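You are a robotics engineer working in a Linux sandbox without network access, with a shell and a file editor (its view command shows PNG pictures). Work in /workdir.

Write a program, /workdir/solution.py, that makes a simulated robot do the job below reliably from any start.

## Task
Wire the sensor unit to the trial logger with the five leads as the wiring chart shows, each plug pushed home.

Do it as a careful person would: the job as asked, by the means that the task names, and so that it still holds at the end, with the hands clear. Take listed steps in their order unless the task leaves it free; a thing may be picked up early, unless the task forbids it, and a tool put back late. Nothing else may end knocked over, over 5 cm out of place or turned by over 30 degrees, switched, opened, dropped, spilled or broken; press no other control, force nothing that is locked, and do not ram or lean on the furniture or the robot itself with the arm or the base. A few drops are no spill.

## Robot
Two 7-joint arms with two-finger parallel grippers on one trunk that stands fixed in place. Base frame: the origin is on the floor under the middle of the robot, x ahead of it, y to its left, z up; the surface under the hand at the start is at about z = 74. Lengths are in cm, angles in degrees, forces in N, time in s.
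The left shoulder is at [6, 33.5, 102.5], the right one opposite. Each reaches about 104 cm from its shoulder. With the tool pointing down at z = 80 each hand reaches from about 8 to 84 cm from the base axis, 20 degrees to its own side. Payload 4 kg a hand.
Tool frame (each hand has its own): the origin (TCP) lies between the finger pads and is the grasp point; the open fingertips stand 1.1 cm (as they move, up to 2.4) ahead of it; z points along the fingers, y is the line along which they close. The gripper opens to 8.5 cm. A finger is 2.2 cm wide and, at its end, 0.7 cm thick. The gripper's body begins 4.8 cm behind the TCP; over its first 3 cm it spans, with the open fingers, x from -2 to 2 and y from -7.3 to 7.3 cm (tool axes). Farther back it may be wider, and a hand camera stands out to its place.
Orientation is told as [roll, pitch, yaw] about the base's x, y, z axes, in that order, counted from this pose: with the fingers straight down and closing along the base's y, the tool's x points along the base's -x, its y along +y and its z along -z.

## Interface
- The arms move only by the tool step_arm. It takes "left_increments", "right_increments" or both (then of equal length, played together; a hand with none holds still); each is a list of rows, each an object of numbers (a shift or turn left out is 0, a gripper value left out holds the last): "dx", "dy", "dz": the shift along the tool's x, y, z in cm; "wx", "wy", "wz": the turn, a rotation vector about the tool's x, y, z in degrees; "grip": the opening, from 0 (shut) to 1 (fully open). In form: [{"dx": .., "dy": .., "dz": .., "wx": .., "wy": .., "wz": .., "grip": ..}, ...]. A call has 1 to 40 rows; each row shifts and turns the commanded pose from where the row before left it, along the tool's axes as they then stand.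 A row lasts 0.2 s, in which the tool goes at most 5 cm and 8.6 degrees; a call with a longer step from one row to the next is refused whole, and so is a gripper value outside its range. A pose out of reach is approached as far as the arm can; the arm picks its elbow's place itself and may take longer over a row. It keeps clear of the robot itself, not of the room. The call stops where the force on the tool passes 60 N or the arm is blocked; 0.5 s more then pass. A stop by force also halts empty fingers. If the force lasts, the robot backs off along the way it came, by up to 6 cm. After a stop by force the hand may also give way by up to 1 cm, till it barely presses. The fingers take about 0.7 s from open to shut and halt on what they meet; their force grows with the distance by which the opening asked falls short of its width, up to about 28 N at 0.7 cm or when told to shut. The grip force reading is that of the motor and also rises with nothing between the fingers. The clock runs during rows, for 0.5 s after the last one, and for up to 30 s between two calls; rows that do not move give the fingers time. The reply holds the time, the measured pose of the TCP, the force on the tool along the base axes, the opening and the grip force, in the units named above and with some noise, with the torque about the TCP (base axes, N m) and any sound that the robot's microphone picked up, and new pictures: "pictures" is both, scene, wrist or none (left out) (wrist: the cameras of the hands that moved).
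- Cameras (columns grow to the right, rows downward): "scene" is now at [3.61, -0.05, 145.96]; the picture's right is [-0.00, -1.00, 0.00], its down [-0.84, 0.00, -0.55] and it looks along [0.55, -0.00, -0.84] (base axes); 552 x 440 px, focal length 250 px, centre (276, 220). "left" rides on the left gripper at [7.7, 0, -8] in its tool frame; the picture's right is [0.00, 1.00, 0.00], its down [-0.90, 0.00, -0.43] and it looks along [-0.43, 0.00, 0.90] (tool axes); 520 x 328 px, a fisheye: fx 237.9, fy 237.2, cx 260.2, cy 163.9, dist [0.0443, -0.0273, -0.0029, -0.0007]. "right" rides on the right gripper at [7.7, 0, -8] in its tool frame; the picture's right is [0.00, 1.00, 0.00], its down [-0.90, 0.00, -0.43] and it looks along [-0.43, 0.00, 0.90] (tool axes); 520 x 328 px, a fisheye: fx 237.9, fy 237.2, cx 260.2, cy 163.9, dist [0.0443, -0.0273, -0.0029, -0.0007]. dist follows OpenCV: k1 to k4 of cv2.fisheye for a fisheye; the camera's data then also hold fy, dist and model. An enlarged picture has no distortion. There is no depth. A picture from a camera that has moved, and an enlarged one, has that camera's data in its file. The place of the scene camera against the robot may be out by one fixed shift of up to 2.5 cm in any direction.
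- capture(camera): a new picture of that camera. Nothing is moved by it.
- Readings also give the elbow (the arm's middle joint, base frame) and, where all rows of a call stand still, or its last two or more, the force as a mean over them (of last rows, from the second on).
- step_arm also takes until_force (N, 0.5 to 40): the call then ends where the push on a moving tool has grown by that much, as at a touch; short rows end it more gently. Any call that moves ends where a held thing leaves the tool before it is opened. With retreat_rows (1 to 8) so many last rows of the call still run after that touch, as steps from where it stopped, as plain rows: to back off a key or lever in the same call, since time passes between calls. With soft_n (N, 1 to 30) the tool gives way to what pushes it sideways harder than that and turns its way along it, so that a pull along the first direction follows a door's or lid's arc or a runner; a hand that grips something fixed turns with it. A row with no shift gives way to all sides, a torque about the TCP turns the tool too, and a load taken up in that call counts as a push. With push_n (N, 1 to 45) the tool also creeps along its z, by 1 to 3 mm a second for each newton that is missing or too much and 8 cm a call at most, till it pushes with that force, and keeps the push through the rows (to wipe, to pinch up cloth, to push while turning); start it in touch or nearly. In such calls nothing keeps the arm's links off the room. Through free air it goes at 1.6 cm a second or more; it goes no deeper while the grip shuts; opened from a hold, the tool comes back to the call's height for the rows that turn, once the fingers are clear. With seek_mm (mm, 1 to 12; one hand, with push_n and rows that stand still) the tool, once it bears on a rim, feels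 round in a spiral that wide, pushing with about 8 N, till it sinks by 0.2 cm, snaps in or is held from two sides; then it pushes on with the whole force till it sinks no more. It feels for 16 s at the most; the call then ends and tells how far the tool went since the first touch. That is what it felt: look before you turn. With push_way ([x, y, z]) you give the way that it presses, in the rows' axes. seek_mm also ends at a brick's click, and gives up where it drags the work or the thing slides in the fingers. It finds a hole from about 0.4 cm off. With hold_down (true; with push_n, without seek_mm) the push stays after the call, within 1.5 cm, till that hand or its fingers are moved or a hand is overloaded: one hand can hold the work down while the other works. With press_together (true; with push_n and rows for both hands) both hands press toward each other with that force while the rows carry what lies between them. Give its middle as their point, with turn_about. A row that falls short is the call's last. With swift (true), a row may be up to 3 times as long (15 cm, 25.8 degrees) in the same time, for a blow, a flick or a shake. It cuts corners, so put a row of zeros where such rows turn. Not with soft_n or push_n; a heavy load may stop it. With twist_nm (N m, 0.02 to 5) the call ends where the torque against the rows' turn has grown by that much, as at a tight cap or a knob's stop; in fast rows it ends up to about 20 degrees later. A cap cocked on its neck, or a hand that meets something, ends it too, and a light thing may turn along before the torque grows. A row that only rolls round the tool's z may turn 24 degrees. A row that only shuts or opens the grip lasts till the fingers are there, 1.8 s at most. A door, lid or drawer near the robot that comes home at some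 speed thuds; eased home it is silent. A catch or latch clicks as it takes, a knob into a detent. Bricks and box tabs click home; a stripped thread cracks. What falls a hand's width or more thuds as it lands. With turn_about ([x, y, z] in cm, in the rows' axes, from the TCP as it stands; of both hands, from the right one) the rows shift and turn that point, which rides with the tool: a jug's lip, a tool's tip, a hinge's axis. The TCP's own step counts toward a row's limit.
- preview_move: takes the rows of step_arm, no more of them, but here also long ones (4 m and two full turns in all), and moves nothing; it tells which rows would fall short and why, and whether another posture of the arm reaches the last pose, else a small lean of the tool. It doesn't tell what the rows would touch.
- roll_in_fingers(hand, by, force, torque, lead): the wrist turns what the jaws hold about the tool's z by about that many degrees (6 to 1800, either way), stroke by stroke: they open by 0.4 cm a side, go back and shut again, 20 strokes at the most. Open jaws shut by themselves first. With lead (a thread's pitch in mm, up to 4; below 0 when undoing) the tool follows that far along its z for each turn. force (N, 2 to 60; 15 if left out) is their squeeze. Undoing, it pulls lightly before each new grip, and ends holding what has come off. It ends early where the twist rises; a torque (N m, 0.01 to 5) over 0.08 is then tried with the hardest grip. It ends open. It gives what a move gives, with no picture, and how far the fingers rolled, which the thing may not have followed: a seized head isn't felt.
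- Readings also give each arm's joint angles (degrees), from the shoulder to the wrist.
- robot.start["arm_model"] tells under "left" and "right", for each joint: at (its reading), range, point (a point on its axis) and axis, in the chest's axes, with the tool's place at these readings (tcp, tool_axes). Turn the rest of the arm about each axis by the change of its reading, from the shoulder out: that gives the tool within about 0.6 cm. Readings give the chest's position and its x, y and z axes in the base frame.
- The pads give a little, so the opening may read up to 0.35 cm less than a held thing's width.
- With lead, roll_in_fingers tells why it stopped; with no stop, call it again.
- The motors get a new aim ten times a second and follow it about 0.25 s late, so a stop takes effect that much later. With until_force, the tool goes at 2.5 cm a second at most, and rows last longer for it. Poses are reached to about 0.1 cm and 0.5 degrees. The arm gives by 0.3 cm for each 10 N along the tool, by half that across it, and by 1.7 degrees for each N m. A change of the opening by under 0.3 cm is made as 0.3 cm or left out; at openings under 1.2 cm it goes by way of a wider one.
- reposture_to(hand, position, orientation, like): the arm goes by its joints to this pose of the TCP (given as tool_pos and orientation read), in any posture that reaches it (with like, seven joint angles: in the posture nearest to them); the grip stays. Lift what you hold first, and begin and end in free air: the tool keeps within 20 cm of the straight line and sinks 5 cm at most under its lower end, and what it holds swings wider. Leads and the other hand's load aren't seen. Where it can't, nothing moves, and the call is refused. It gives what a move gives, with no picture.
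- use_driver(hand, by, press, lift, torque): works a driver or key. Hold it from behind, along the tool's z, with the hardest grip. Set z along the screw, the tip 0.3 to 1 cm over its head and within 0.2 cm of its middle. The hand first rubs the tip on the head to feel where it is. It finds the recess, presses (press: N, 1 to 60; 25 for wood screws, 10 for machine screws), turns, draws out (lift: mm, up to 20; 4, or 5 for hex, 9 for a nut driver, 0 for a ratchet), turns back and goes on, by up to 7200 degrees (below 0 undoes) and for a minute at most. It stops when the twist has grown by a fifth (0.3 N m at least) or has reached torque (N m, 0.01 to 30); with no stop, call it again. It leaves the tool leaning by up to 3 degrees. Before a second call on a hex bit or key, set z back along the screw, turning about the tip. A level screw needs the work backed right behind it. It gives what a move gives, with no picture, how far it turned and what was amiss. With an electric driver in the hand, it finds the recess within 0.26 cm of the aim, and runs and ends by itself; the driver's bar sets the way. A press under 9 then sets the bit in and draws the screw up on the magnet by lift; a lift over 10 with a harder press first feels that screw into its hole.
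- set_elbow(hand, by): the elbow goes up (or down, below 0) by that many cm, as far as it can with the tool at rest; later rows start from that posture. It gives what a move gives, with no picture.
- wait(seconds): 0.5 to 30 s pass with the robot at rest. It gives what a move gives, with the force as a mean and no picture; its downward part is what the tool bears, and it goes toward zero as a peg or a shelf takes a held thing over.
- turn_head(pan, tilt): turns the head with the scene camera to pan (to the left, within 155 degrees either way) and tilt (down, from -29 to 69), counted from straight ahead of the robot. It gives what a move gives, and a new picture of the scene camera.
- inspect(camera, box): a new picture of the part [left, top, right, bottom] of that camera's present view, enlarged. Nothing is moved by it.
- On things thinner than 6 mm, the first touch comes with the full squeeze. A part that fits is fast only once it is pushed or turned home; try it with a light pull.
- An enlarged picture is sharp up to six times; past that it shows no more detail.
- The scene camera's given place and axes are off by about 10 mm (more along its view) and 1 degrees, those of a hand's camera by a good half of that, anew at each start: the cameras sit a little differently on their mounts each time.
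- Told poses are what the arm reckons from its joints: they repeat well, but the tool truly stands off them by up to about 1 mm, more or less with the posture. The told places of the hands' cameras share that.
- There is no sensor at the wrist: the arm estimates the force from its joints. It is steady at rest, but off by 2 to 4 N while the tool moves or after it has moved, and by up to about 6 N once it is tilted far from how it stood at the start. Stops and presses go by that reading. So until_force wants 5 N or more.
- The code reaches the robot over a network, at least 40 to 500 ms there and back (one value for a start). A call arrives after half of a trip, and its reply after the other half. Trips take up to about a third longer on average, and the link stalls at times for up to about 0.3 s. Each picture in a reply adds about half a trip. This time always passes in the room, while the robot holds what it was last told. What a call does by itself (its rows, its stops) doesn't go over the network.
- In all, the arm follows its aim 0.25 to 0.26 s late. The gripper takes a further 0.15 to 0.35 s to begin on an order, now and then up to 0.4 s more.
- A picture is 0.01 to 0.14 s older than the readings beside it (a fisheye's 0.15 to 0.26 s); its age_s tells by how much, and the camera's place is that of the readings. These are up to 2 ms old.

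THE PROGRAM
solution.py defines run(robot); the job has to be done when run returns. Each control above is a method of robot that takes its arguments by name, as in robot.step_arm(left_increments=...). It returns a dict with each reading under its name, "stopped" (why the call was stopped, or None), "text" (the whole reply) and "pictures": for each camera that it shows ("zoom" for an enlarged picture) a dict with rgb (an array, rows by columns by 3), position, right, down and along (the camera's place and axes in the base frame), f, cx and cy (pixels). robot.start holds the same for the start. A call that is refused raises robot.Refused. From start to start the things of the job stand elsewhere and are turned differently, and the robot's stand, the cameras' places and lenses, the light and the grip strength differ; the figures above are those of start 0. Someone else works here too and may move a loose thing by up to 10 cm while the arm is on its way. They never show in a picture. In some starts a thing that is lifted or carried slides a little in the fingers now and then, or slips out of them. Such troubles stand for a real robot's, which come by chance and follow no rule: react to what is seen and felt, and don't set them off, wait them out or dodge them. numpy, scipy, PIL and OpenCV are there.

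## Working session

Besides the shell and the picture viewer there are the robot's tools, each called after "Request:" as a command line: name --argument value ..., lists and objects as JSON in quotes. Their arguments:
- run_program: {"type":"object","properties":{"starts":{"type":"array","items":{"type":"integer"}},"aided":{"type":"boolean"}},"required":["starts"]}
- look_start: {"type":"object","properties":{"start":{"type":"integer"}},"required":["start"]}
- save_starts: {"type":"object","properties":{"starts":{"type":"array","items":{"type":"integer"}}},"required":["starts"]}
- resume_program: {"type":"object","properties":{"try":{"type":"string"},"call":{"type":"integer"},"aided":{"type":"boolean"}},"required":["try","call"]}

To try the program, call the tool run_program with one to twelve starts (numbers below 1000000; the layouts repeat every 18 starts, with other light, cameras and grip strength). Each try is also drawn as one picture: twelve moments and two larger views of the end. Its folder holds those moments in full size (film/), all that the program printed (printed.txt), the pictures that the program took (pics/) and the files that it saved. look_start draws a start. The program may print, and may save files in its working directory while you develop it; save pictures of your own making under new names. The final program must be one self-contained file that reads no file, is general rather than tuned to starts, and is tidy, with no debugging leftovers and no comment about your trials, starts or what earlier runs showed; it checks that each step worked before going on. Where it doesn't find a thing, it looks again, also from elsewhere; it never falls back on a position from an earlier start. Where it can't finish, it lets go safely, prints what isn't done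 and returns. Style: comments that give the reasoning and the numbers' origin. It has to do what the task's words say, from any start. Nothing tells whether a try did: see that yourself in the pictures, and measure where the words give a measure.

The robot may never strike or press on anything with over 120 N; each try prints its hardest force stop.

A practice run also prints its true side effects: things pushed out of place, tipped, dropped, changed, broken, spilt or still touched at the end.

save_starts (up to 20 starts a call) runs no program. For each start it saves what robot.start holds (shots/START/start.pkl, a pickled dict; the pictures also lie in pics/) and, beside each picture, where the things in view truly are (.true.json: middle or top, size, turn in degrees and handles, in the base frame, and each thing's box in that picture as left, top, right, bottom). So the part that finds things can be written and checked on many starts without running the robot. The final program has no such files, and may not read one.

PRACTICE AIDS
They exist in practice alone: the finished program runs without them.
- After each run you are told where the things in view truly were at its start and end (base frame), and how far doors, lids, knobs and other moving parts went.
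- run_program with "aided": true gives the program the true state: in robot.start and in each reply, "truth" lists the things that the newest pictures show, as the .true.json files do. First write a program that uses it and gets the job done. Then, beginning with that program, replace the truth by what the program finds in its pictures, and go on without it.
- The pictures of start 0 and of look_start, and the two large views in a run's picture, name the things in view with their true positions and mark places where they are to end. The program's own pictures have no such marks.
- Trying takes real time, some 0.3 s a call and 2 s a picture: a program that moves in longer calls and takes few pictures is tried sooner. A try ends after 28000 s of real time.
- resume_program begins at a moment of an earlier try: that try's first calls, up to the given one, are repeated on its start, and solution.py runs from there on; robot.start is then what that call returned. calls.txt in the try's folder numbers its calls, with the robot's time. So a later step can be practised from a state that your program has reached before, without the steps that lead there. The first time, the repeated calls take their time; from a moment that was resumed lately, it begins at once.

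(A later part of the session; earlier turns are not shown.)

```bash
cd /workdir; cat src/p6_table.py; sed -n 1,232p src/p7_bench.py; sed -n 327,344p src/p7_bench.py
```

```text
# ---------------------------------------------------------------------------
# What is where on the bench
# ---------------------------------------------------------------------------
def corners_of(xs, ys, zs):
    return np.array(list(itertools.product(xs, ys, zs)), float)


def solve_sightings(sightings, boxes, mount, mount_spread, box_spread):
    """The camera's mount and the boxes' poses that explain ring sightings, each given as (picture,
    box index, socket index, pixel). Also gives the median miss in pixels."""
    def unpack(x):
        return (mount + x[:6] * mount_spread,
                [b.moved(b.middle + d[:3], b.yaw + d[3]) for b, d in zip(boxes, x[6:].reshape(-1, 4) * box_spread)])

    def misses(x):
        trial, moved = unpack(x)
        return np.array([picture.remounted(trial).project(moved[which].socket(index)) - pixel
                         for picture, which, index, pixel in sightings])

    def residuals(x):
        miss = misses(x).ravel() / 0.4             # rings are found to about 0.4 px
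        return np.r_[miss / (1 + (miss / 2) ** 2) ** 0.25, x]

    x = least_squares(residuals, np.zeros(6 + 4 * len(boxes))).x
    return *unpack(x), float(np.median(np.linalg.norm(misses(x), axis=1)))


class Table:
    """The table top as some pictures show it, redrawn level at the height of lying plugs."""

    def __init__(self, pictures, plan, boxes, standing):
        self.plan, self.boxes, self.eye, self.found = plan, boxes, pictures[0].position, {}
        rgb, seen = plan.draw(pictures)
        self.behind_box = [self.shadow_of(box.corners(0.15)) for box in boxes]
        self.open = seen & ~np.any(self.behind_box, 0)
        near_boxes = np.min([box.distance(plan.points[::4, ::4]) for box in boxes], 0) < 45
        sample = rgb[::4, ::4][self.open[::4, ::4] & near_boxes]
        brightness = sample.sum(1)
        self.colour = np.median(sample[brightness > 0.6 * np.percentile(brightness, 75)], 0)
        # Shadows are soft, so the table's brightness round about tells how much light a cell gets.
        light = rgb.sum(2) / self.colour.sum()
        bare = np.float32(self.open & (np.abs(light - 0.87) < 0.37))
        shade = (blur(light * bare, 1.5 / plan.step) + 0.02) / (blur(bare, 1.5 / plan.step) + 0.02)
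        self.maps = colour_maps(rgb, self.colour * shade[..., None])
        for socket in standing:                    # plugs that are in are no longer looked for
            seen &= ~self.shadow_of(socket + corners_of((-1.2, 1.2), (-1.2, 1.2), (0, 4.5)))
        for values in self.maps.values():
            values *= seen
        self.maps["red"] *= ~self.behind_box[0]
        for hidden in self.behind_box:
            self.maps["white"] *= ~hidden
            self.maps["black"] *= ~hidden

    def shadow_of(self, points):
        """The cells that a convex thing hides from the camera."""
        rays = points - self.eye
        ground = self.eye + rays * ((self.plan.middle[2] - self.eye[2]) / np.minimum(rays[:, 2:], -0.5))
        mask = np.zeros(self.plan.points.shape[:2], np.uint8)
        return cv2.fillConvexPoly(mask, cv2.convexHull(np.round(self.plan.cell(ground)).astype(np.int32)), 1) > 0

    def plugs(self, colour, least=0.68):
        if colour not in self.found:
            self.found[colour] = find_plugs(self.plan, self.maps, colour)
        return [plug for score, plug in self.found[colour] if score > least]

    def is_clear(self, points, colour):
        """Whether the points keep off the barrels of all leads but one."""
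        return all(distance_to_segment(points, plug.at(-1), plug.at(1)).min() > BARREL_RADIUS + 0.1
                   for other in COLOURS if other != colour for plug in self.plugs(other))

    def crowding(self, plug):
        """The area (cm^2) of other leads where the fingers come down beside the barrel."""
        along, across = np.meshgrid(np.arange(-2.4, 0.6, 0.1), np.arange(-2.2, 2.21, 0.1))
        points = plug.at(along) + across[..., None] * unit(np.cross(UP, plug.axis))
        others = np.max([self.maps[colour] for colour in COLOURS if colour != plug.colour], 0)
        values = cv2.remap(others, self.plan.cell(points).astype(np.float32), None, cv2.INTER_LINEAR)
        return float(values[(values > 0.4) & (np.abs(across) > 0.6)].sum() * 0.01)

    def trace(self, plug, mate):
        """The cord between two plugs: the cheapest path, where its own colour is cheap, and other
        cords and the boxes, which may hide it, cost less than bare table."""
        own = self.maps[plug.colour]
        cover = np.max([self.maps[colour] for colour in COLOURS] + self.behind_box, 0)
        cost = cv2.resize(1 + (1 - blur(own, 0.6)) ** 2 * (30 - 20 * cover), None, fx=0.5, fy=0.5,
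                          interpolation=cv2.INTER_AREA)
        index = np.arange(cost.size).reshape(cost.shape)
        pairs = [(index[:, :-1], index[:, 1:], 1), (index[:-1], index[1:], 1),
                 (index[:-1, :-1], index[1:, 1:], 1.41), (index[:-1, 1:], index[1:, :-1], 1.41)]
        a, b = (np.concatenate([pair[k].ravel() for pair in pairs]) for k in (0, 1))
        lengths = np.concatenate([np.full(pair[0].size, pair[2]) for pair in pairs])
        graph = csr_matrix(((cost.flat[a] + cost.flat[b]) * lengths, (a, b)), (cost.size,) * 2)
        cells = (self.plan.cell([plug.at(-3.0), mate.at(-3.0)])[:, ::-1] / 2).astype(int)
        start, node = np.ravel_multi_index(cells.T, cost.shape, mode="clip")
        before = dijkstra(graph, directed=False, indices=start, return_predecessors=True)[1]
        path = [node]
        while path[-1] != start:
            path.append(before[path[-1]])
        return self.plan.place(2 * np.array(np.unravel_index(path[::-1], cost.shape)[::-1]).T + 0.5)

    def along(self, image, points):
        return cv2.remap(image, self.plan.cell(points)[None].astype(np.float32), None, cv2.INTER_LINEAR)[0]

    def is_covered(self, colour, cord):
        """Whether another lead lies over a cord: a crossing hides 0.25 cm of it or more."""
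        gone = self.along(cv2.dilate(self.maps[colour], np.ones((2, 2))), cord) < 0.3
        return any(2 * self.plan.step * self.along(self.maps[other], cord)[gone].sum() > 0.15
                   for other in COLOURS if other != colour)

    def room(self, colour):
        """For each cell, how far it is from the nearest other lead."""
        others = np.max([self.maps[other] for other in COLOURS if other != colour], 0)
        return cv2.distanceTransform((others < 0.5).astype(np.uint8), cv2.DIST_L2, 5) * self.plan.step

    def box_over(self, cord, margin):
        """The index of a box that a cord comes nearer than `margin`, which is below zero under it."""
        return next((k for k, box in enumerate(self.boxes) if box.distance(cord + 1.7 * UP).min() < margin), None)


# ---------------------------------------------------------------------------
# Grips
# ---------------------------------------------------------------------------
# For plugging in, a lying plug is taken with the hand leaning along it. Turned upright, it then
# hangs clear of the gripper's body, is pushed largely along the fingers and is in full view of
# the hand's camera. Other leans than the first serve where the wrist or the elbow is at its end.
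LEANS = {50.0: 0, 60.0: 8, 40.0: 15}               # degrees: cost
GRIP_DEPTH = 0.55         # of the fingers' lower corner under the plug's axis: 0.15 cm over the table
GRIP_MARGIN = 1.0         # of the fingers from the barrel's front, as it slips about 0.5 cm when pushed
PIVOT = -0.8              # from the barrel's middle to where the pads touch it in that hold
RELEASE_OPENING = 2.2     # clears both the barrel and the plugs in the next sockets
CLOSE_UP = [160, 104, 360, 304]                    # the part of a hand picture round the held plug
# Turn (to the arm's own side), lean and distance of the views from which a box is measured.
VIEWS = ((90, 35, 25), (40, 30, 19), (110, 50, 19), (150, -5, 22),
         (185, -25, 18), (70, 15, 26), (120, 10, 19), (20, 10, 24))
HANDY = 160               # plans that cost more strain the joints, so the plug is rather laid anew
LEAD_LENGTH = CORD_LENGTH + 2 * SLEEVE_LENGTH + BARREL_LENGTH      # between the barrels' middles
SLACK_REACH = 33.0        # from a socket, over the table: what is left of a cord that arches down from it


def leaning_hold(colour, lean):
    """The plug in the tool frame, as it is meant to be held for plugging in."""
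    axis = heading(0, lean)
    ahead = GRIP_MARGIN + 2 * FINGER_HALF_WIDTH * axis[0] - BARREL_LENGTH / 2
    corner = np.array([-FINGER_HALF_WIDTH, 0, FINGER_END])
    return Plug(colour, corner + GRIP_DEPTH * np.cross([0, 1, 0], axis) + ahead * axis, axis)


def shifting_holds(colour):
    """For shifting a plug it is held from straight above, with the fingertips over any cords. The
    holds come in groups: by the barrel's sides, by the sides of one half of it, and, where a wall
    or another plug leaves no room for these, by its ends above pin and sleeve."""
    return [[Plug(colour, [x, 0, FINGER_END - 0.3], [sense, 0, 0]) for sense in (1, -1) for x in shifts]
            for shifts in ((0,), (1.3, -1.3))] + [[Plug(colour, [-0.6, 0, FINGER_END + 0.1], [0, sense, 0])
                                                   for sense in (1, -1)]]


def width_of(held):
    return BARREL_LENGTH if abs(held.axis[1]) > 0.7 else 2 * BARREL_RADIUS


def opening_for(held):
    """Before the grip: a little room on both sides, and least where the fingers stand by a wall."""
    return width_of(held) + (0.8 if abs(held.axis[0]) == 1 else 1.4)


def pose_holding(held, plug):
    """The pose in which the held plug lies level where `plug` does."""
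    return pose_with(held.middle, plug.middle, azimuth_of(plug.axis) + azimuth_of(held.axis), elevation_of(held.axis))


def upright_pose(held, tip, turn):
    """The pose in which the held plug points straight down with its tip at that place."""
    return pose_with(held.at(TIP), tip, turn, np.degrees(np.arctan2(held.axis[2], held.axis[0])) - 90)


def corner_pose(place, turn, lean):
    """The pose that brings the fingertips' corner on the camera's side to that place."""
    return pose_with([FINGER_HALF_WIDTH, 0, FINGER_END], place, turn, lean)


def drawn_back(pose, distance):
    return shifted(pose, -distance * tool_axes(*pose[3:])[:, 2])


def way_down(grasp):
    """From high over a plug, by a pose from which the camera sees it ahead of the fingers."""
    return [shifted(grasp, 13 * UP), shifted(grasp, 7 * UP - 0.06 * grasp[4] * heading(grasp[3])), grasp]


def way_across(grasp, drop):
    """Over other plugs to a new place. The hand turns late, when it is clear of any wall."""
    drop = np.r_[drop[:3], grasp[3] + wrap(drop[3] - grasp[3]), drop[4]]
    return [shifted(pose, 2 * UP) for pose in (grasp, np.r_[(grasp + drop)[:3] / 2, grasp[3:]], drop)]


def way_out(held, place):
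    """From where a hanging lead just touches the table, in an arc that keeps its cord straight.
    High up the hand leans by 50 degrees, as the wrist does not bend far enough to point down."""
    drop = shifted(pose_holding(held, place), 0.2 * UP)
    lean = np.copysign(50, held.axis[0]) - drop[4]
    return [drop + np.r_[CORD_LENGTH * (way - place.axis), 0, lean * way[2]]
            for way in heading(azimuth_of(place.axis), [90, 55, 25, 0])]


def way_in(held, socket, turn, back, lean):
    """From in front of a socket to just over it, and on to where the plug is home."""
    front = upright_pose(held, socket + back * heading(turn) + 6 * UP, turn) + [0, 0, lean / 10, 0, lean]
    return [front, upright_pose(held, socket + 0.8 * UP, turn), upright_pose(held, socket - 4 * UP, turn)]


def first(entry):
    return entry[0]


def level_distance(a, b):
    return float(np.linalg.norm((a - b)[:2]))


def travel_cost(start, goal):
    change = np.abs(goal - start)
    return 0.1 * change.max(-1) + 0.03 * change.sum(-1)


# The routes lead to the plug and on to the socket; the settings are those of way_in.
Plugging = namedtuple("Plugging", "cost arm held fetch carry settings")
# `plugs` are the loose ones that are seen, by the index of the box that each is meant for;
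# `under` is the index of a box that stands over the cord.
Lead = namedtuple("Lead", "lateness colour plugs under")


# ---------------------------------------------------------------------------
# The bench and the robot's ways about it
# ---------------------------------------------------------------------------
class Bench:
    def __init__(self, robot):
        self.robot = robot
        self.arms = [Arm(robot, hand) for hand in SIDE]
        self.head = self.chart = self.table = None
        self.boxes = []                            # the sensor unit, then the logger
        self.height = TABLE_GUESS
        self.plugged = {}                          # (colour, box index): whether it is known to be home
        self.glimpsed = []                         # plugs that only a hand's camera has shown
        self.pinned = {}                           # colour: whether a box stood over its cord when last seen
        self.setbacks = Counter()                  # by colour, since a plug last went in

    def socket(self, colour, which):
        return self.boxes[which].socket(self.chart[colour][which])

    def other(self, arm):
        return self.arms[arm is self.arms[0]]

    @property
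    def middle(self):
        return (self.boxes[0].middle + self.boxes[1].middle) / 2

    # --- Moving about --------------------------------------------------------------------------
    def gap(self, points):
        """How far each point keeps from the boxes, their plugs and the chart. The chart stands
        4 cm or more behind the boxes, leans back by over 30 degrees and is under 32 cm high."""
        height = points[..., 2] - self.height
        if not self.boxes:
            return np.maximum(60 - points[..., 0], height - 32)
        right, back, up = np.moveaxis([box.local(points) for box in self.boxes], -1, 0)
        chart = np.max([BOX_HALF_WIDTH + 4 + height / 2 - back.min(0), height - 32, np.abs(right).min(0) - 32], 0)
        rows = np.max([np.abs(right) - 2 * PITCH - 1, np.abs(back) - 1, up - 7], 0)
        return np.min([chart, *rows[list({which for _, which in self.plugged})],
                       *(box.distance(points) for box in self.boxes)], 0)

    def fits(self, pose, opening, margin=0.25):
        return self.gap(hand_at(pose, opening)).min() > margin

    def route(self, arm, start, goal, tether=None):
        """The cost of the best way between two postures, and the postures that lead along it. It
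        goes straight or by one of many random detours, well over the table, clear of the boxes,
        the cords over them, the trunk and the other hand, and within a cord's length of `tether`."""
        middles = (start + goal) / 2 + np.random.default_rng(0).normal(size=(140, 7)) * np.linspace(0, 50, 140)[:, None]
        middles = middles[np.r_[True, np.isfinite(arm.linkage.strain(middles[1:]))]]
        paths = np.hstack([np.linspace(start, middles, 7, axis=1), np.linspace(middles, goal, 7, axis=1)[:, 1:]])
        tcp, tool, _, _ = arm.linkage.forward(paths.reshape(-1, 7))
        points = (tcp[:, None] + hand_shape(3.0, False) @ tool.transpose(0, 2, 1)).reshape(len(paths), 13, -1, 3)
        tcp = tcp.reshape(len(paths), 13, 3)
        other = self.other(arm)
        measures = [(points[..., 2].min(2), self.height + 12, 2), (self.gap(points).min(2), 3, 1),
                    (np.hypot(points[..., 0], points[..., 1]).min(2), 25, 2), (arm.side * tcp[..., 1], -25, 3),
                    (distance_to_segment(points, other.pose[:3], other.pose[:3] - 35 * other.axes[:, 2]).min(2), 14, 1)]
        if self.plugged:                           # the cords arch up to 20 cm over the sockets
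            ends = self.boxes[0].socket(0), self.boxes[1].socket(4)
            beside = distance_to_segment(points[..., :2], ends[0][:2], ends[1][:2]) - 6
            measures.append((np.maximum(beside, points[..., 2] - ends[0][2] - 20).min(2), 0, 1.5))
        if tether is not None:
            measures.append((-np.linalg.norm(tcp - tether, axis=2), 3 - CORD_LENGTH, 1))
        # Where an end of the way itself falls short of a bound, the way may do so by a little more.
        good = np.all([values.min(1) > min(bound, values[0, [0, -1]].min() - leeway)
                       for values, bound, leeway in measures], 0)
        cost = (travel_cost(start, middles) + travel_cost(middles, goal) + 3 * (np.arange(len(paths)) > 0)
                + 0.15 * np.linalg.norm(np.diff(tcp, axis=1), axis=2).sum(1))
        best = np.where(good, cost, np.inf).argmin()
        return (cost[best], [middles[best], goal] if best else [goal]) if good.any() else (np.inf, None)

    def route_to(self, arm, way):
        """The cost and the route to the best posture from which rows can go on along a way."""
        postures, cost = arm.linkage.postures(way)
        best = np.inf, None
        for k in np.argsort(cost + travel_cost(arm.posture, postures))[:4]:
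            travel, route = self.route(arm, arm.posture, postures[k])
            if cost[k] + travel < best[0]:
                best = cost[k] + travel, route
        return best

    def rest(self, arm):
        """Up out of the cords' way and to the resting pose, if need be by way of a few rows."""
        for _ in range(5):
            if arm.pose[2] < self.height + 12:
                arm.move(np.r_[arm.pose[:2], self.height + 14, arm.pose[3:]])
            _, route = self.route(arm, arm.posture, REST_JOINTS)
            if route:
                with suppress(Trouble):
                    return arm.swing(route, arm.rest_pose)
            toward = arm.rest_pose - arm.pose
            toward[3] = wrap(toward[3])
            arm.move(arm.pose + np.clip(toward, [-15, -15, -2, -20, -20], [15, 15, 12, 20, 20]))

    # --- Getting to know the bench -------------------------------------------------------------
    def refine_box(self, which, pictures, mount):
        """Sets a box's pose by the rings of its free sockets."""
        sightings = [(picture, 0, index, pixel) for picture in pictures
                     for index, pixel in sight_rings(picture, self.boxes[which])]
        if sightings:
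            _, (self.boxes[which],), _ = solve_sightings(
                sightings, [self.boxes[which]], mount, np.zeros(6), [0.3, 0.3, 0.07, 1])

    def find_boxes(self):
        """The head's camera may be some 5 cm off along its view, and 3 cm already spoil the spacing
        of the sockets. So they are sought from several distances, and the best one is kept."""
        top = self.height + BOX_HEIGHT
        whole = self.head.enlarge(corners_of((40, 90), (-50, 50), (top,)))
        plan, mounts = Plan([65, 0, top], -90, (55, 30), 0.2), np.outer(np.arange(-6, 7, 2), [0, 0, 1.0, 0, 0, 0])
        rows, self.head.mount = max(((find_rows(whole.remounted(mount), plan), mount) for mount in mounts),
                                    key=lambda found: sum(score for score, _, _ in found[0]))
        close = self.head.enlarge([box.corners(4) for _, box, _ in rows])
        rows = find_rows(close, Plan((rows[0][1].middle + rows[1][1].middle) / 2, -90, (36, 20), 0.15))
        if min(score for score, _, _ in rows) < 0.25 or rows[0][2] == rows[1][2]:
            raise Trouble("the two boxes were not found")
        self.boxes = [box for _, box, _ in sorted(rows, key=lambda row: not row[2])]
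        for which in (0, 1):
            self.refine_box(which, [close], self.head.mount)
            self.boxes[which].learn_print([close])

    def calibrate_hand(self, arm, which):
                self.rest(arm)

    def loose_plugs(self, colour):
        plugs = self.table.plugs(colour)
        for plug in self.glimpsed:
            if plug.colour == colour and all(level_distance(plug.middle, other.middle) > 4 for other in plugs):
                plugs.append(plug)
        return plugs

    def sight_box(self, arm, which):
        """Sets a box's pose from the hand before it, and returns the picture."""
        picture = arm.picture()
        seen, match = follow_box([picture], self.boxes[which])
        if match < 0.35:                           # a top full of plugs still matches by 0.5
            raise Trouble("the box is not where it was")
        self.boxes[which] = seen
        self.refine_box(which, [picture], arm.mount)
        return picture
```

```bash
cd /workdir; cat src/p8_hands.py
```

```text
# ---------------------------------------------------------------------------
# What the hands do
# ---------------------------------------------------------------------------
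class Hands(Bench):
    # --- Taking a plug -------------------------------------------------------------------------
    def sight_plug(self, arm, plug):
        """The plug's exact pose, from the hand over it."""
        picture = arm.picture()
        table = self.table_from([picture], Plan(plug.middle, 0, (9, 9), 0.08))
        near = [found for found in table.plugs(plug.colour, 0.6)
                if level_distance(found.middle, plug.middle) < 2.5 and found.axis @ plug.axis > 0.9]
        if not near:
            raise Trouble(f"the {plug.colour} plug is no longer there")
        across = np.cross(UP, near[0].axis)
        plug, seen = fit_plug([picture], near[0], [0.25 * near[0].axis, 0.2 * across, 0.04 * UP], [4 * UP, across])
        if seen < 0.5:
            raise Trouble(f"the {plug.colour} plug does not lie flat")
        return Plug(plug.colour, plug.middle, plug.axis * [1, 1, 0])

    def take(self, arm, route, held, plug):
        """Closes the fingers on a plug, and returns the pose in which they did."""
        high, over, _ = way_down(pose_holding(held, plug))
        arm.swing(route, high)
        arm.go(over, opening=5.5)
        grasp = pose_holding(held, self.sight_plug(arm, plug))
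        arm.grip(opening_for(held))
        arm.go(shifted(grasp, 5 * UP))
        arm.move(grasp, stride=1.0, until_force=12)
        if arm.pose[2] > grasp[2] + 0.45:
            raise Trouble("the fingers came down on something")
        arm.grip(0)
        self.check_grip(arm, held)
        return grasp

    @staticmethod
    def check_grip(arm, held):
        """A cord that is caught along with the barrel shows, too: it adds 0.36 cm."""
        if abs(arm.read("width") - width_of(held)) > 0.22:
            raise Trouble(f"the {held.colour} plug is not in the fingers")

    def measure_hold(self, arm, held, picture, doubt):
        """The held plug in the tool frame. The pads let it turn and slide only in their own plane.
        The camera lies in that plane, where a turn hardly shows but for the tip: so a turn counts
        only if it fits clearly better than none and is larger than `doubt` degrees. After a knock
        a turn is to be expected; `doubt` is then None, and it counts in any case."""
        self.check_grip(arm, held)
        plug, pad = arm.in_room(held), arm.axes[:, 1]
        up = np.cross(pad, plug.axis)
        (slid, seen_slid), (turned, seen_turned) = (
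            fit_plug([picture], plug, [along * plug.axis, lift * up, 0.15 * pad], [tilt * pad, 1.5 * up], PIVOT)
            for along, lift, tilt in ((0.35, 0.01, 1.0), (0.6, 0.15, 10.0)))
        if max(seen_slid, seen_turned) < 0.6:
            raise Trouble(f"the {held.colour} plug sits askew in the fingers")
        has_turned = doubt is None or (seen_turned > seen_slid + 0.06
                                       and (abs(turned.axis @ up) > np.radians(doubt) or seen_slid < 0.7))
        return arm.in_tool(turned if has_turned else slid)

    @staticmethod
    def lay_down(arm, route, grasp):
        arm.swing(route, way_down(grasp)[0])
        arm.move(shifted(grasp, 0.3 * UP), stride=1.0, until_force=12)

    # --- Plugging in ---------------------------------------------------------------------------
    def ways_in(self, arm, held, which):
        """Postures in front of the plug's socket, as (cost, posture, settings for way_in). The hand
        comes square to the row, between its neighbours; it may turn further where none are in.
        Stretched beyond about 85 cm, the arm is too soft to push a plug home."""
        index, socket = self.chart[held.colour][which], self.socket(held.colour, which)
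        stretch = max(0, level_distance(socket, arm.linkage.points[1]) - 84)
        hemmed = any(abs(self.chart[colour][k] - index) == 1 for colour, k in self.plugged if k == which)
        found = []
        for skew, (back, lean) in itertools.product((0, -10, 10) if hemmed else (0, -20, 20), ((9, 0), (7, 20))):
            settings = self.boxes[which].yaw - 90 + skew, back, lean
            postures, cost = arm.linkage.postures(way_in(held, socket, *settings))
            cost = cost + abs(skew) * (0.5 + hemmed) + lean / 5 + 40 * stretch
            found += zip(cost, postures, itertools.repeat(settings))
        return found

    def plan_plugging(self, plug, which, tether, ways, leans=tuple(LEANS)):
        """The best way to bring a plug to its socket, or None. `ways` keeps the ways in between calls."""
        pairs = []
        for arm, lean in itertools.product(self.arms, leans):
            held = leaning_hold(plug.colour, lean)
            grasp = pose_holding(held, plug)
            if self.fits(grasp, opening_for(held)):
                for pick, pick_cost in zip(*arm.linkage.postures(way_down(grasp))):
                    if (arm, lean) not in ways:
                        ways[arm, lean] = self.ways_in(arm, held, which)
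                    for put_cost, put, settings in ways[arm, lean]:
                        strain = LEANS[lean] + pick_cost + put_cost
                        pairs.append((strain + travel_cost(arm.posture, pick) + 2 * travel_cost(pick, put),
                                      strain, arm, held, pick, put, settings))
        plans = []
        for _, strain, arm, held, pick, put, settings in sorted(pairs, key=first)[:12]:
            fetch_cost, fetch = self.route(arm, arm.posture, pick)
            carry_cost, carry = self.route(arm, pick, put, tether)
            if fetch and carry:
                plans.append(Plugging(strain + fetch_cost + 2 * carry_cost, arm, held, fetch, carry, settings))
                if len(plans) == 3:
                    break
        return min(plans, key=first, default=None)

    def enter_socket(self, arm, held, which, turn):
        """From in front of the socket until the pin stands in it. Returns its depth."""
        self.check_grip(arm, held)
        picture = self.sight_box(arm, which)
        # The hole takes the tip from 0.2 cm off. The picture is better than that except along its
        # view, so a miss is felt out that way. Each miss may turn the plug, so it is measured anew.
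        for misses, ahead in enumerate((0, 0, 0.3, -0.3, 0, 0.6, -0.6)):
            arm.go(upright_pose(held, self.socket(held.colour, which) + 1.4 * UP, turn))
            close = arm.picture(CLOSE_UP)
            held = self.measure_hold(arm, held, close, doubt=None if misses else 10)
            self.refine_box(which, [picture, close], arm.mount)
            aim = self.socket(held.colour, which) + ahead * heading(turn)
            arm.go(upright_pose(held, aim + 0.6 * UP, turn))
            # The pin goes in freely for 1 cm and then meets the socket's spring.
            arm.move(upright_pose(held, aim - 1.7 * UP, turn), stride=0.3, until_force=8)
            depth = aim[2] - arm.in_room(held).at(TIP)[2]
            if depth > 0.7:
                return depth
            arm.move(shifted(arm.pose, 1.2 * UP))
        raise Trouble(f"the {held.colour} plug did not find its socket")

    @staticmethod
    def push(arm, distance, turn):
        """Straight down past the spring, which takes about 30 N, and lets go. At that force the
        arm gives by 2 cm and the fingers would run forward by 0.5 cm. It is eased off as if it were at
        its stiffest, 19 N a cm, so that it never pulls. Returns whether the plug was heard to snap home."""
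        arm.move(shifted(arm.pose, -(distance + 2.0) * UP + 0.5 * heading(turn)), stride=1.5)
        snapped = "snap" in arm.reply["text"]
        for _ in range(3):
            force = arm.read("contact_force")[2]
            if force > 8:
                arm.move(shifted(arm.pose, (force - 3) / 19 * (UP - 0.2 * heading(turn))))
        arm.grip(RELEASE_OPENING)
        arm.move(drawn_back(arm.pose, 5), stride=1.5)
        return snapped

    @staticmethod
    def rake(arm, socket, turn, start, end):
        """Draws the fingertips over the box on both sides of a plug, from `start` to `end` cm in
        front of it. That pulls out a cord which is pinched under the barrel."""
        begin, finish = (corner_pose(socket + ahead * heading(turn), turn, arm.pose[4]) for ahead in (start, end))
        arm.go(shifted(begin, 4 * UP), stride=1.5)
        arm.move(begin, stride=0.5, until_force=8)
        arm.move(finish, stride=0.5, until_force=14)
        arm.move(shifted(arm.pose, 4 * UP), stride=1.0)

    def sight_socket(self, arm, colour, which):
        """The rise of a plug that ought to be in its socket, good to 0.05 cm; None if it is hidden."""
        picture, socket = arm.picture(CLOSE_UP), self.socket(colour, which)
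        rise = measure_rise(picture, colour, socket)
        if rise is None and is_free(picture, socket):
            del self.plugged[colour, which]
            raise Trouble(f"the {colour} plug is not in its socket")
        return rise

    def see_home(self, arm, colour, which, turn, snapped):
        """With the hand just drawn back from a plug: measures it, and presses it again until it is
        home. For that the fingers shut round the sleeve and bear on the barrel's shoulder, where
        they cannot slip. A plug that stands proud by a cord's thickness has one under it."""
        socket, rakes = self.socket(colour, which), itertools.cycle(((1.2, -1.5), (-0.5, 2.2)))
        lean = arm.pose[4]
        for presses in range(6):
            rise = self.sight_socket(arm, colour, which)
            allowed = 0.14 if snapped or presses else 0.08     # in doubt, one more press does no harm
            self.plugged[colour, which] = snapped if rise is None else rise < allowed
            if self.plugged[colour, which] or presses == 5:
                return
            if rise is not None and rise < 0.7 and (rise > 0.22 or presses):
                self.rake(arm, socket, turn, *next(rakes))
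            rise = 1.0 if rise is None else rise
            arm.go(corner_pose(socket + (BARREL_LENGTH + rise + 0.3) * UP, turn, lean), stride=1.5)
            arm.grip(0.5)
            snapped = self.push(arm, rise + 1.3, turn)

    def leave_socket(self, arm, held, which, settings):
        arm.move(shifted(arm.pose, 2 * UP), way_in(held, self.socket(held.colour, which), *settings)[0])

    def plug_in(self, plug, which, plan):
        _, arm, held, fetch, carry, settings = plan
        grasp = self.take(arm, fetch, held, plug)
        way_back = []
        try:
            arm.go(shifted(grasp, 4 * UP), stride=2.0)
            held = self.measure_hold(arm, held, arm.picture(CLOSE_UP), doubt=0)
            arm.go(way_down(grasp)[0])
            way_back = carry[:-1] + fetch[-1:]
            arm.swing(carry, way_in(held, self.socket(plug.colour, which), *settings)[0])
            depth = self.enter_socket(arm, held, which, settings[0])
        except Trouble:
            if way_back and self.gap(arm.pose[:3]) < 3:
                self.leave_socket(arm, held, which, settings)
            if arm.read("width") > 0.2:
                self.lay_down(arm, way_back, grasp)
            raise
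        self.plugged[plug.colour, which] = False
        try:
            self.see_home(arm, plug.colour, which, settings[0], self.push(arm, PIN_LENGTH - depth, settings[0]))
        finally:
            self.leave_socket(arm, held, which, settings)

    def reach_socket(self, colour, which):
        """Brings an empty hand before a socket; returns the arm, a hold and the settings for way_in."""
        plans = []
        for arm, lean in itertools.product(self.arms, LEANS):
            held = leaning_hold(colour, lean)
            for cost, posture, settings in sorted(self.ways_in(arm, held, which), key=first)[:3]:
                travel, route = self.route(arm, arm.posture, posture)
                plans.append((cost + LEANS[lean] + travel, arm, held, route, settings))
        _, arm, held, route, settings = min(plans, key=first, default=[None] * 5)
        if not route:
            raise Trouble(f"no arm reaches the {colour} plug's socket")
        arm.grip(RELEASE_OPENING)
        arm.swing(route, way_in(held, self.socket(colour, which), *settings)[0])
        self.sight_box(arm, which)
        return arm, held, settings

    def revisit(self, colour, which):
        arm, held, settings = self.reach_socket(colour, which)
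        try:
            arm.go(drawn_back(upright_pose(held, self.socket(colour, which) - PIN_LENGTH * UP, settings[0]), 5))
            self.see_home(arm, colour, which, settings[0], False)
        finally:
            self.leave_socket(arm, held, which, settings)

    def unplug(self, colour, which):
        """Draws a plug out again. Returns the arm, the hold and a pose that sets the plug on the table."""
        arm, held, settings = self.reach_socket(colour, which)
        socket, turn = self.socket(colour, which), settings[0]
        seated = upright_pose(held, socket - PIN_LENGTH * UP, turn)
        try:
            arm.go(drawn_back(seated, 5))
            self.sight_socket(arm, colour, which)
            arm.go(seated, stride=1.5)
            arm.grip(0)
            self.check_grip(arm, held)
            # The spring holds about as hard as the box is heavy, 13 N, so the pull has to be quick.
            # If the box comes along all the same, it is eased down; the plug may yet pop out meanwhile.
            out = shifted(seated, (PIN_LENGTH + 1.5) * UP)
            arm.move(out, stride=4.9)
            if arm.read("contact_force")[2] < -7:
                arm.move(seated, stride=0.5, until_force=20)
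                if "pop" not in arm.reply["text"]:
                    raise Trouble(f"the {colour} plug does not come out")
                arm.move(out)
            del self.plugged[colour, which]
        except Trouble:
            arm.grip(RELEASE_OPENING)
            raise
        finally:
            self.leave_socket(arm, held, which, settings)
        on_table = upright_pose(held, socket + 16 * heading(turn) - BOX_HEIGHT * UP, turn)
        return arm, held, np.r_[on_table[:3], arm.pose[3:]]

    # --- Shifting things on the table ----------------------------------------------------------
    def plan_shift(self, plug, goal):
        """The best way to move a plug to `goal` as (cost, arm, hold, route), or None. Holds that miss
        the other plugs are preferred, and after each setback the next group of them comes first."""
        def is_clear(held):
            return self.table.is_clear(hand_at(pose_holding(held, plug), opening_for(held)), plug.colour)

        groups = shifting_holds(plug.colour)
        groups = [list(filter(is_clear, holds)) for holds in groups if any(map(is_clear, holds))] or groups
        start = self.setbacks[plug.colour] % len(groups)
        for holds in groups[start:] + groups[:start]:
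            plans = []
            for held in holds:
                grasp = pose_holding(held, plug)
                way = way_down(grasp) + way_across(grasp, pose_holding(held, goal))
                if all(self.fits(pose, opening_for(held), 0.05)
                       for a, b in itertools.pairwise(way) for pose in between(a, b, 2, 15)):
                    for arm in self.arms:
                        cost, route = self.route_to(arm, way + [shifted(way[-1], 11 * UP)])
                        if route:
                            plans.append((cost, arm, held, route))
            if plans:
                return min(plans, key=first)
        return None

    def tip_box(self, arm, which):
        """The box is wider than a hand opens. A fingertip on its rear edge tips it like a book on a
        shelf: 25 N or so, down and backward, raise the front feet. Returns the shift that undoes it."""
        box = self.boxes[which]
        spot = box.point(-5 * arm.side, BOX_HALF_WIDTH - 0.9)
        touches = [corner_pose(spot, box.yaw - 90, lean) for lean in (-30, -45, -15)]
        _, route, touch = min(((*self.route_to(arm, [shifted(t, 9 * UP), t]), t) for t in touches), key=first)
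        if not route:
            raise Trouble(f"the {arm.hand} hand does not reach the box")
        arm.grip(0)
        arm.swing(route, shifted(touch, 9 * UP))
        arm.go(shifted(touch, 0.5 * UP))
        arm.move(shifted(touch, -0.4 * UP), stride=0.3)
        way = heading(box.yaw + 90, 22 - 90)       # the fingertip would slip at 30 degrees
        for pressed in np.arange(0.4, 5, 0.4):
            arm.move(shifted(arm.pose, 0.4 * way), stride=0.2)
            _, back, up = box.local(arm.pose[:3]) - box.local(touch[:3])
            if up < -0.6 or arm.read("contact_force")[2] > 45:
                break
            if back > 1.3:                         # the box then leans by about 10 degrees
                return -pressed * way
        raise Trouble("the box did not tip")

    def shift(self, plug, goal, plan, under=None):
        """Moves a plug, while the other hand tips the box `under` off its cord if need be. It stops
        at 8 N: a cord that has caught on a box would turn it at about that pull."""
        _, arm, held, route = plan
        helper = self.other(arm)
        grasp = self.take(arm, route, held, plug)
        easing = None if under is None else self.tip_box(helper, under)
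        arm.move(*way_across(grasp, pose_holding(held, goal)), stride=1.5, until_force=8)
        arm.move(np.r_[arm.pose[:2], grasp[2] + 0.1, arm.pose[3:]], stride=1.0, until_force=8)
        if easing is not None:
            helper.move(shifted(helper.pose, easing), stride=0.3)

    def lay_out(self, arm, held, places, resort):
        """Lifts a lead by the plug in the fingers till it hangs free, and lays it straight so that
        this plug comes to one of the places. If the lead is caught, the hand goes to `resort`."""
        high = self.middle[0] - 12, (arm.pose[1] + self.middle[1]) / 2, self.height + LEAD_LENGTH + 4
        arm.move(shifted(arm.pose, 10 * UP), np.r_[high, arm.pose[3:]], until_force=8)     # as far as it reaches
        caught = "force" in (arm.reply["stopped"] or "")
        ways = [way_out(held, place) for place in places]
        _, route, way = min(((*self.route_to(arm, way), way) for way in ways), key=first)
        if caught or not route:
            arm.move(shifted(resort, 10 * UP), until_force=8)
            arm.move(np.r_[arm.pose[:2], resort[2:]], until_force=8)
            raise Trouble(f"the {held.colour} lead could not be laid out anew")
        arm.swing(route, way[0])
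        self.check_grip(arm, held)
        arm.move(*way[1:], until_force=8)
```

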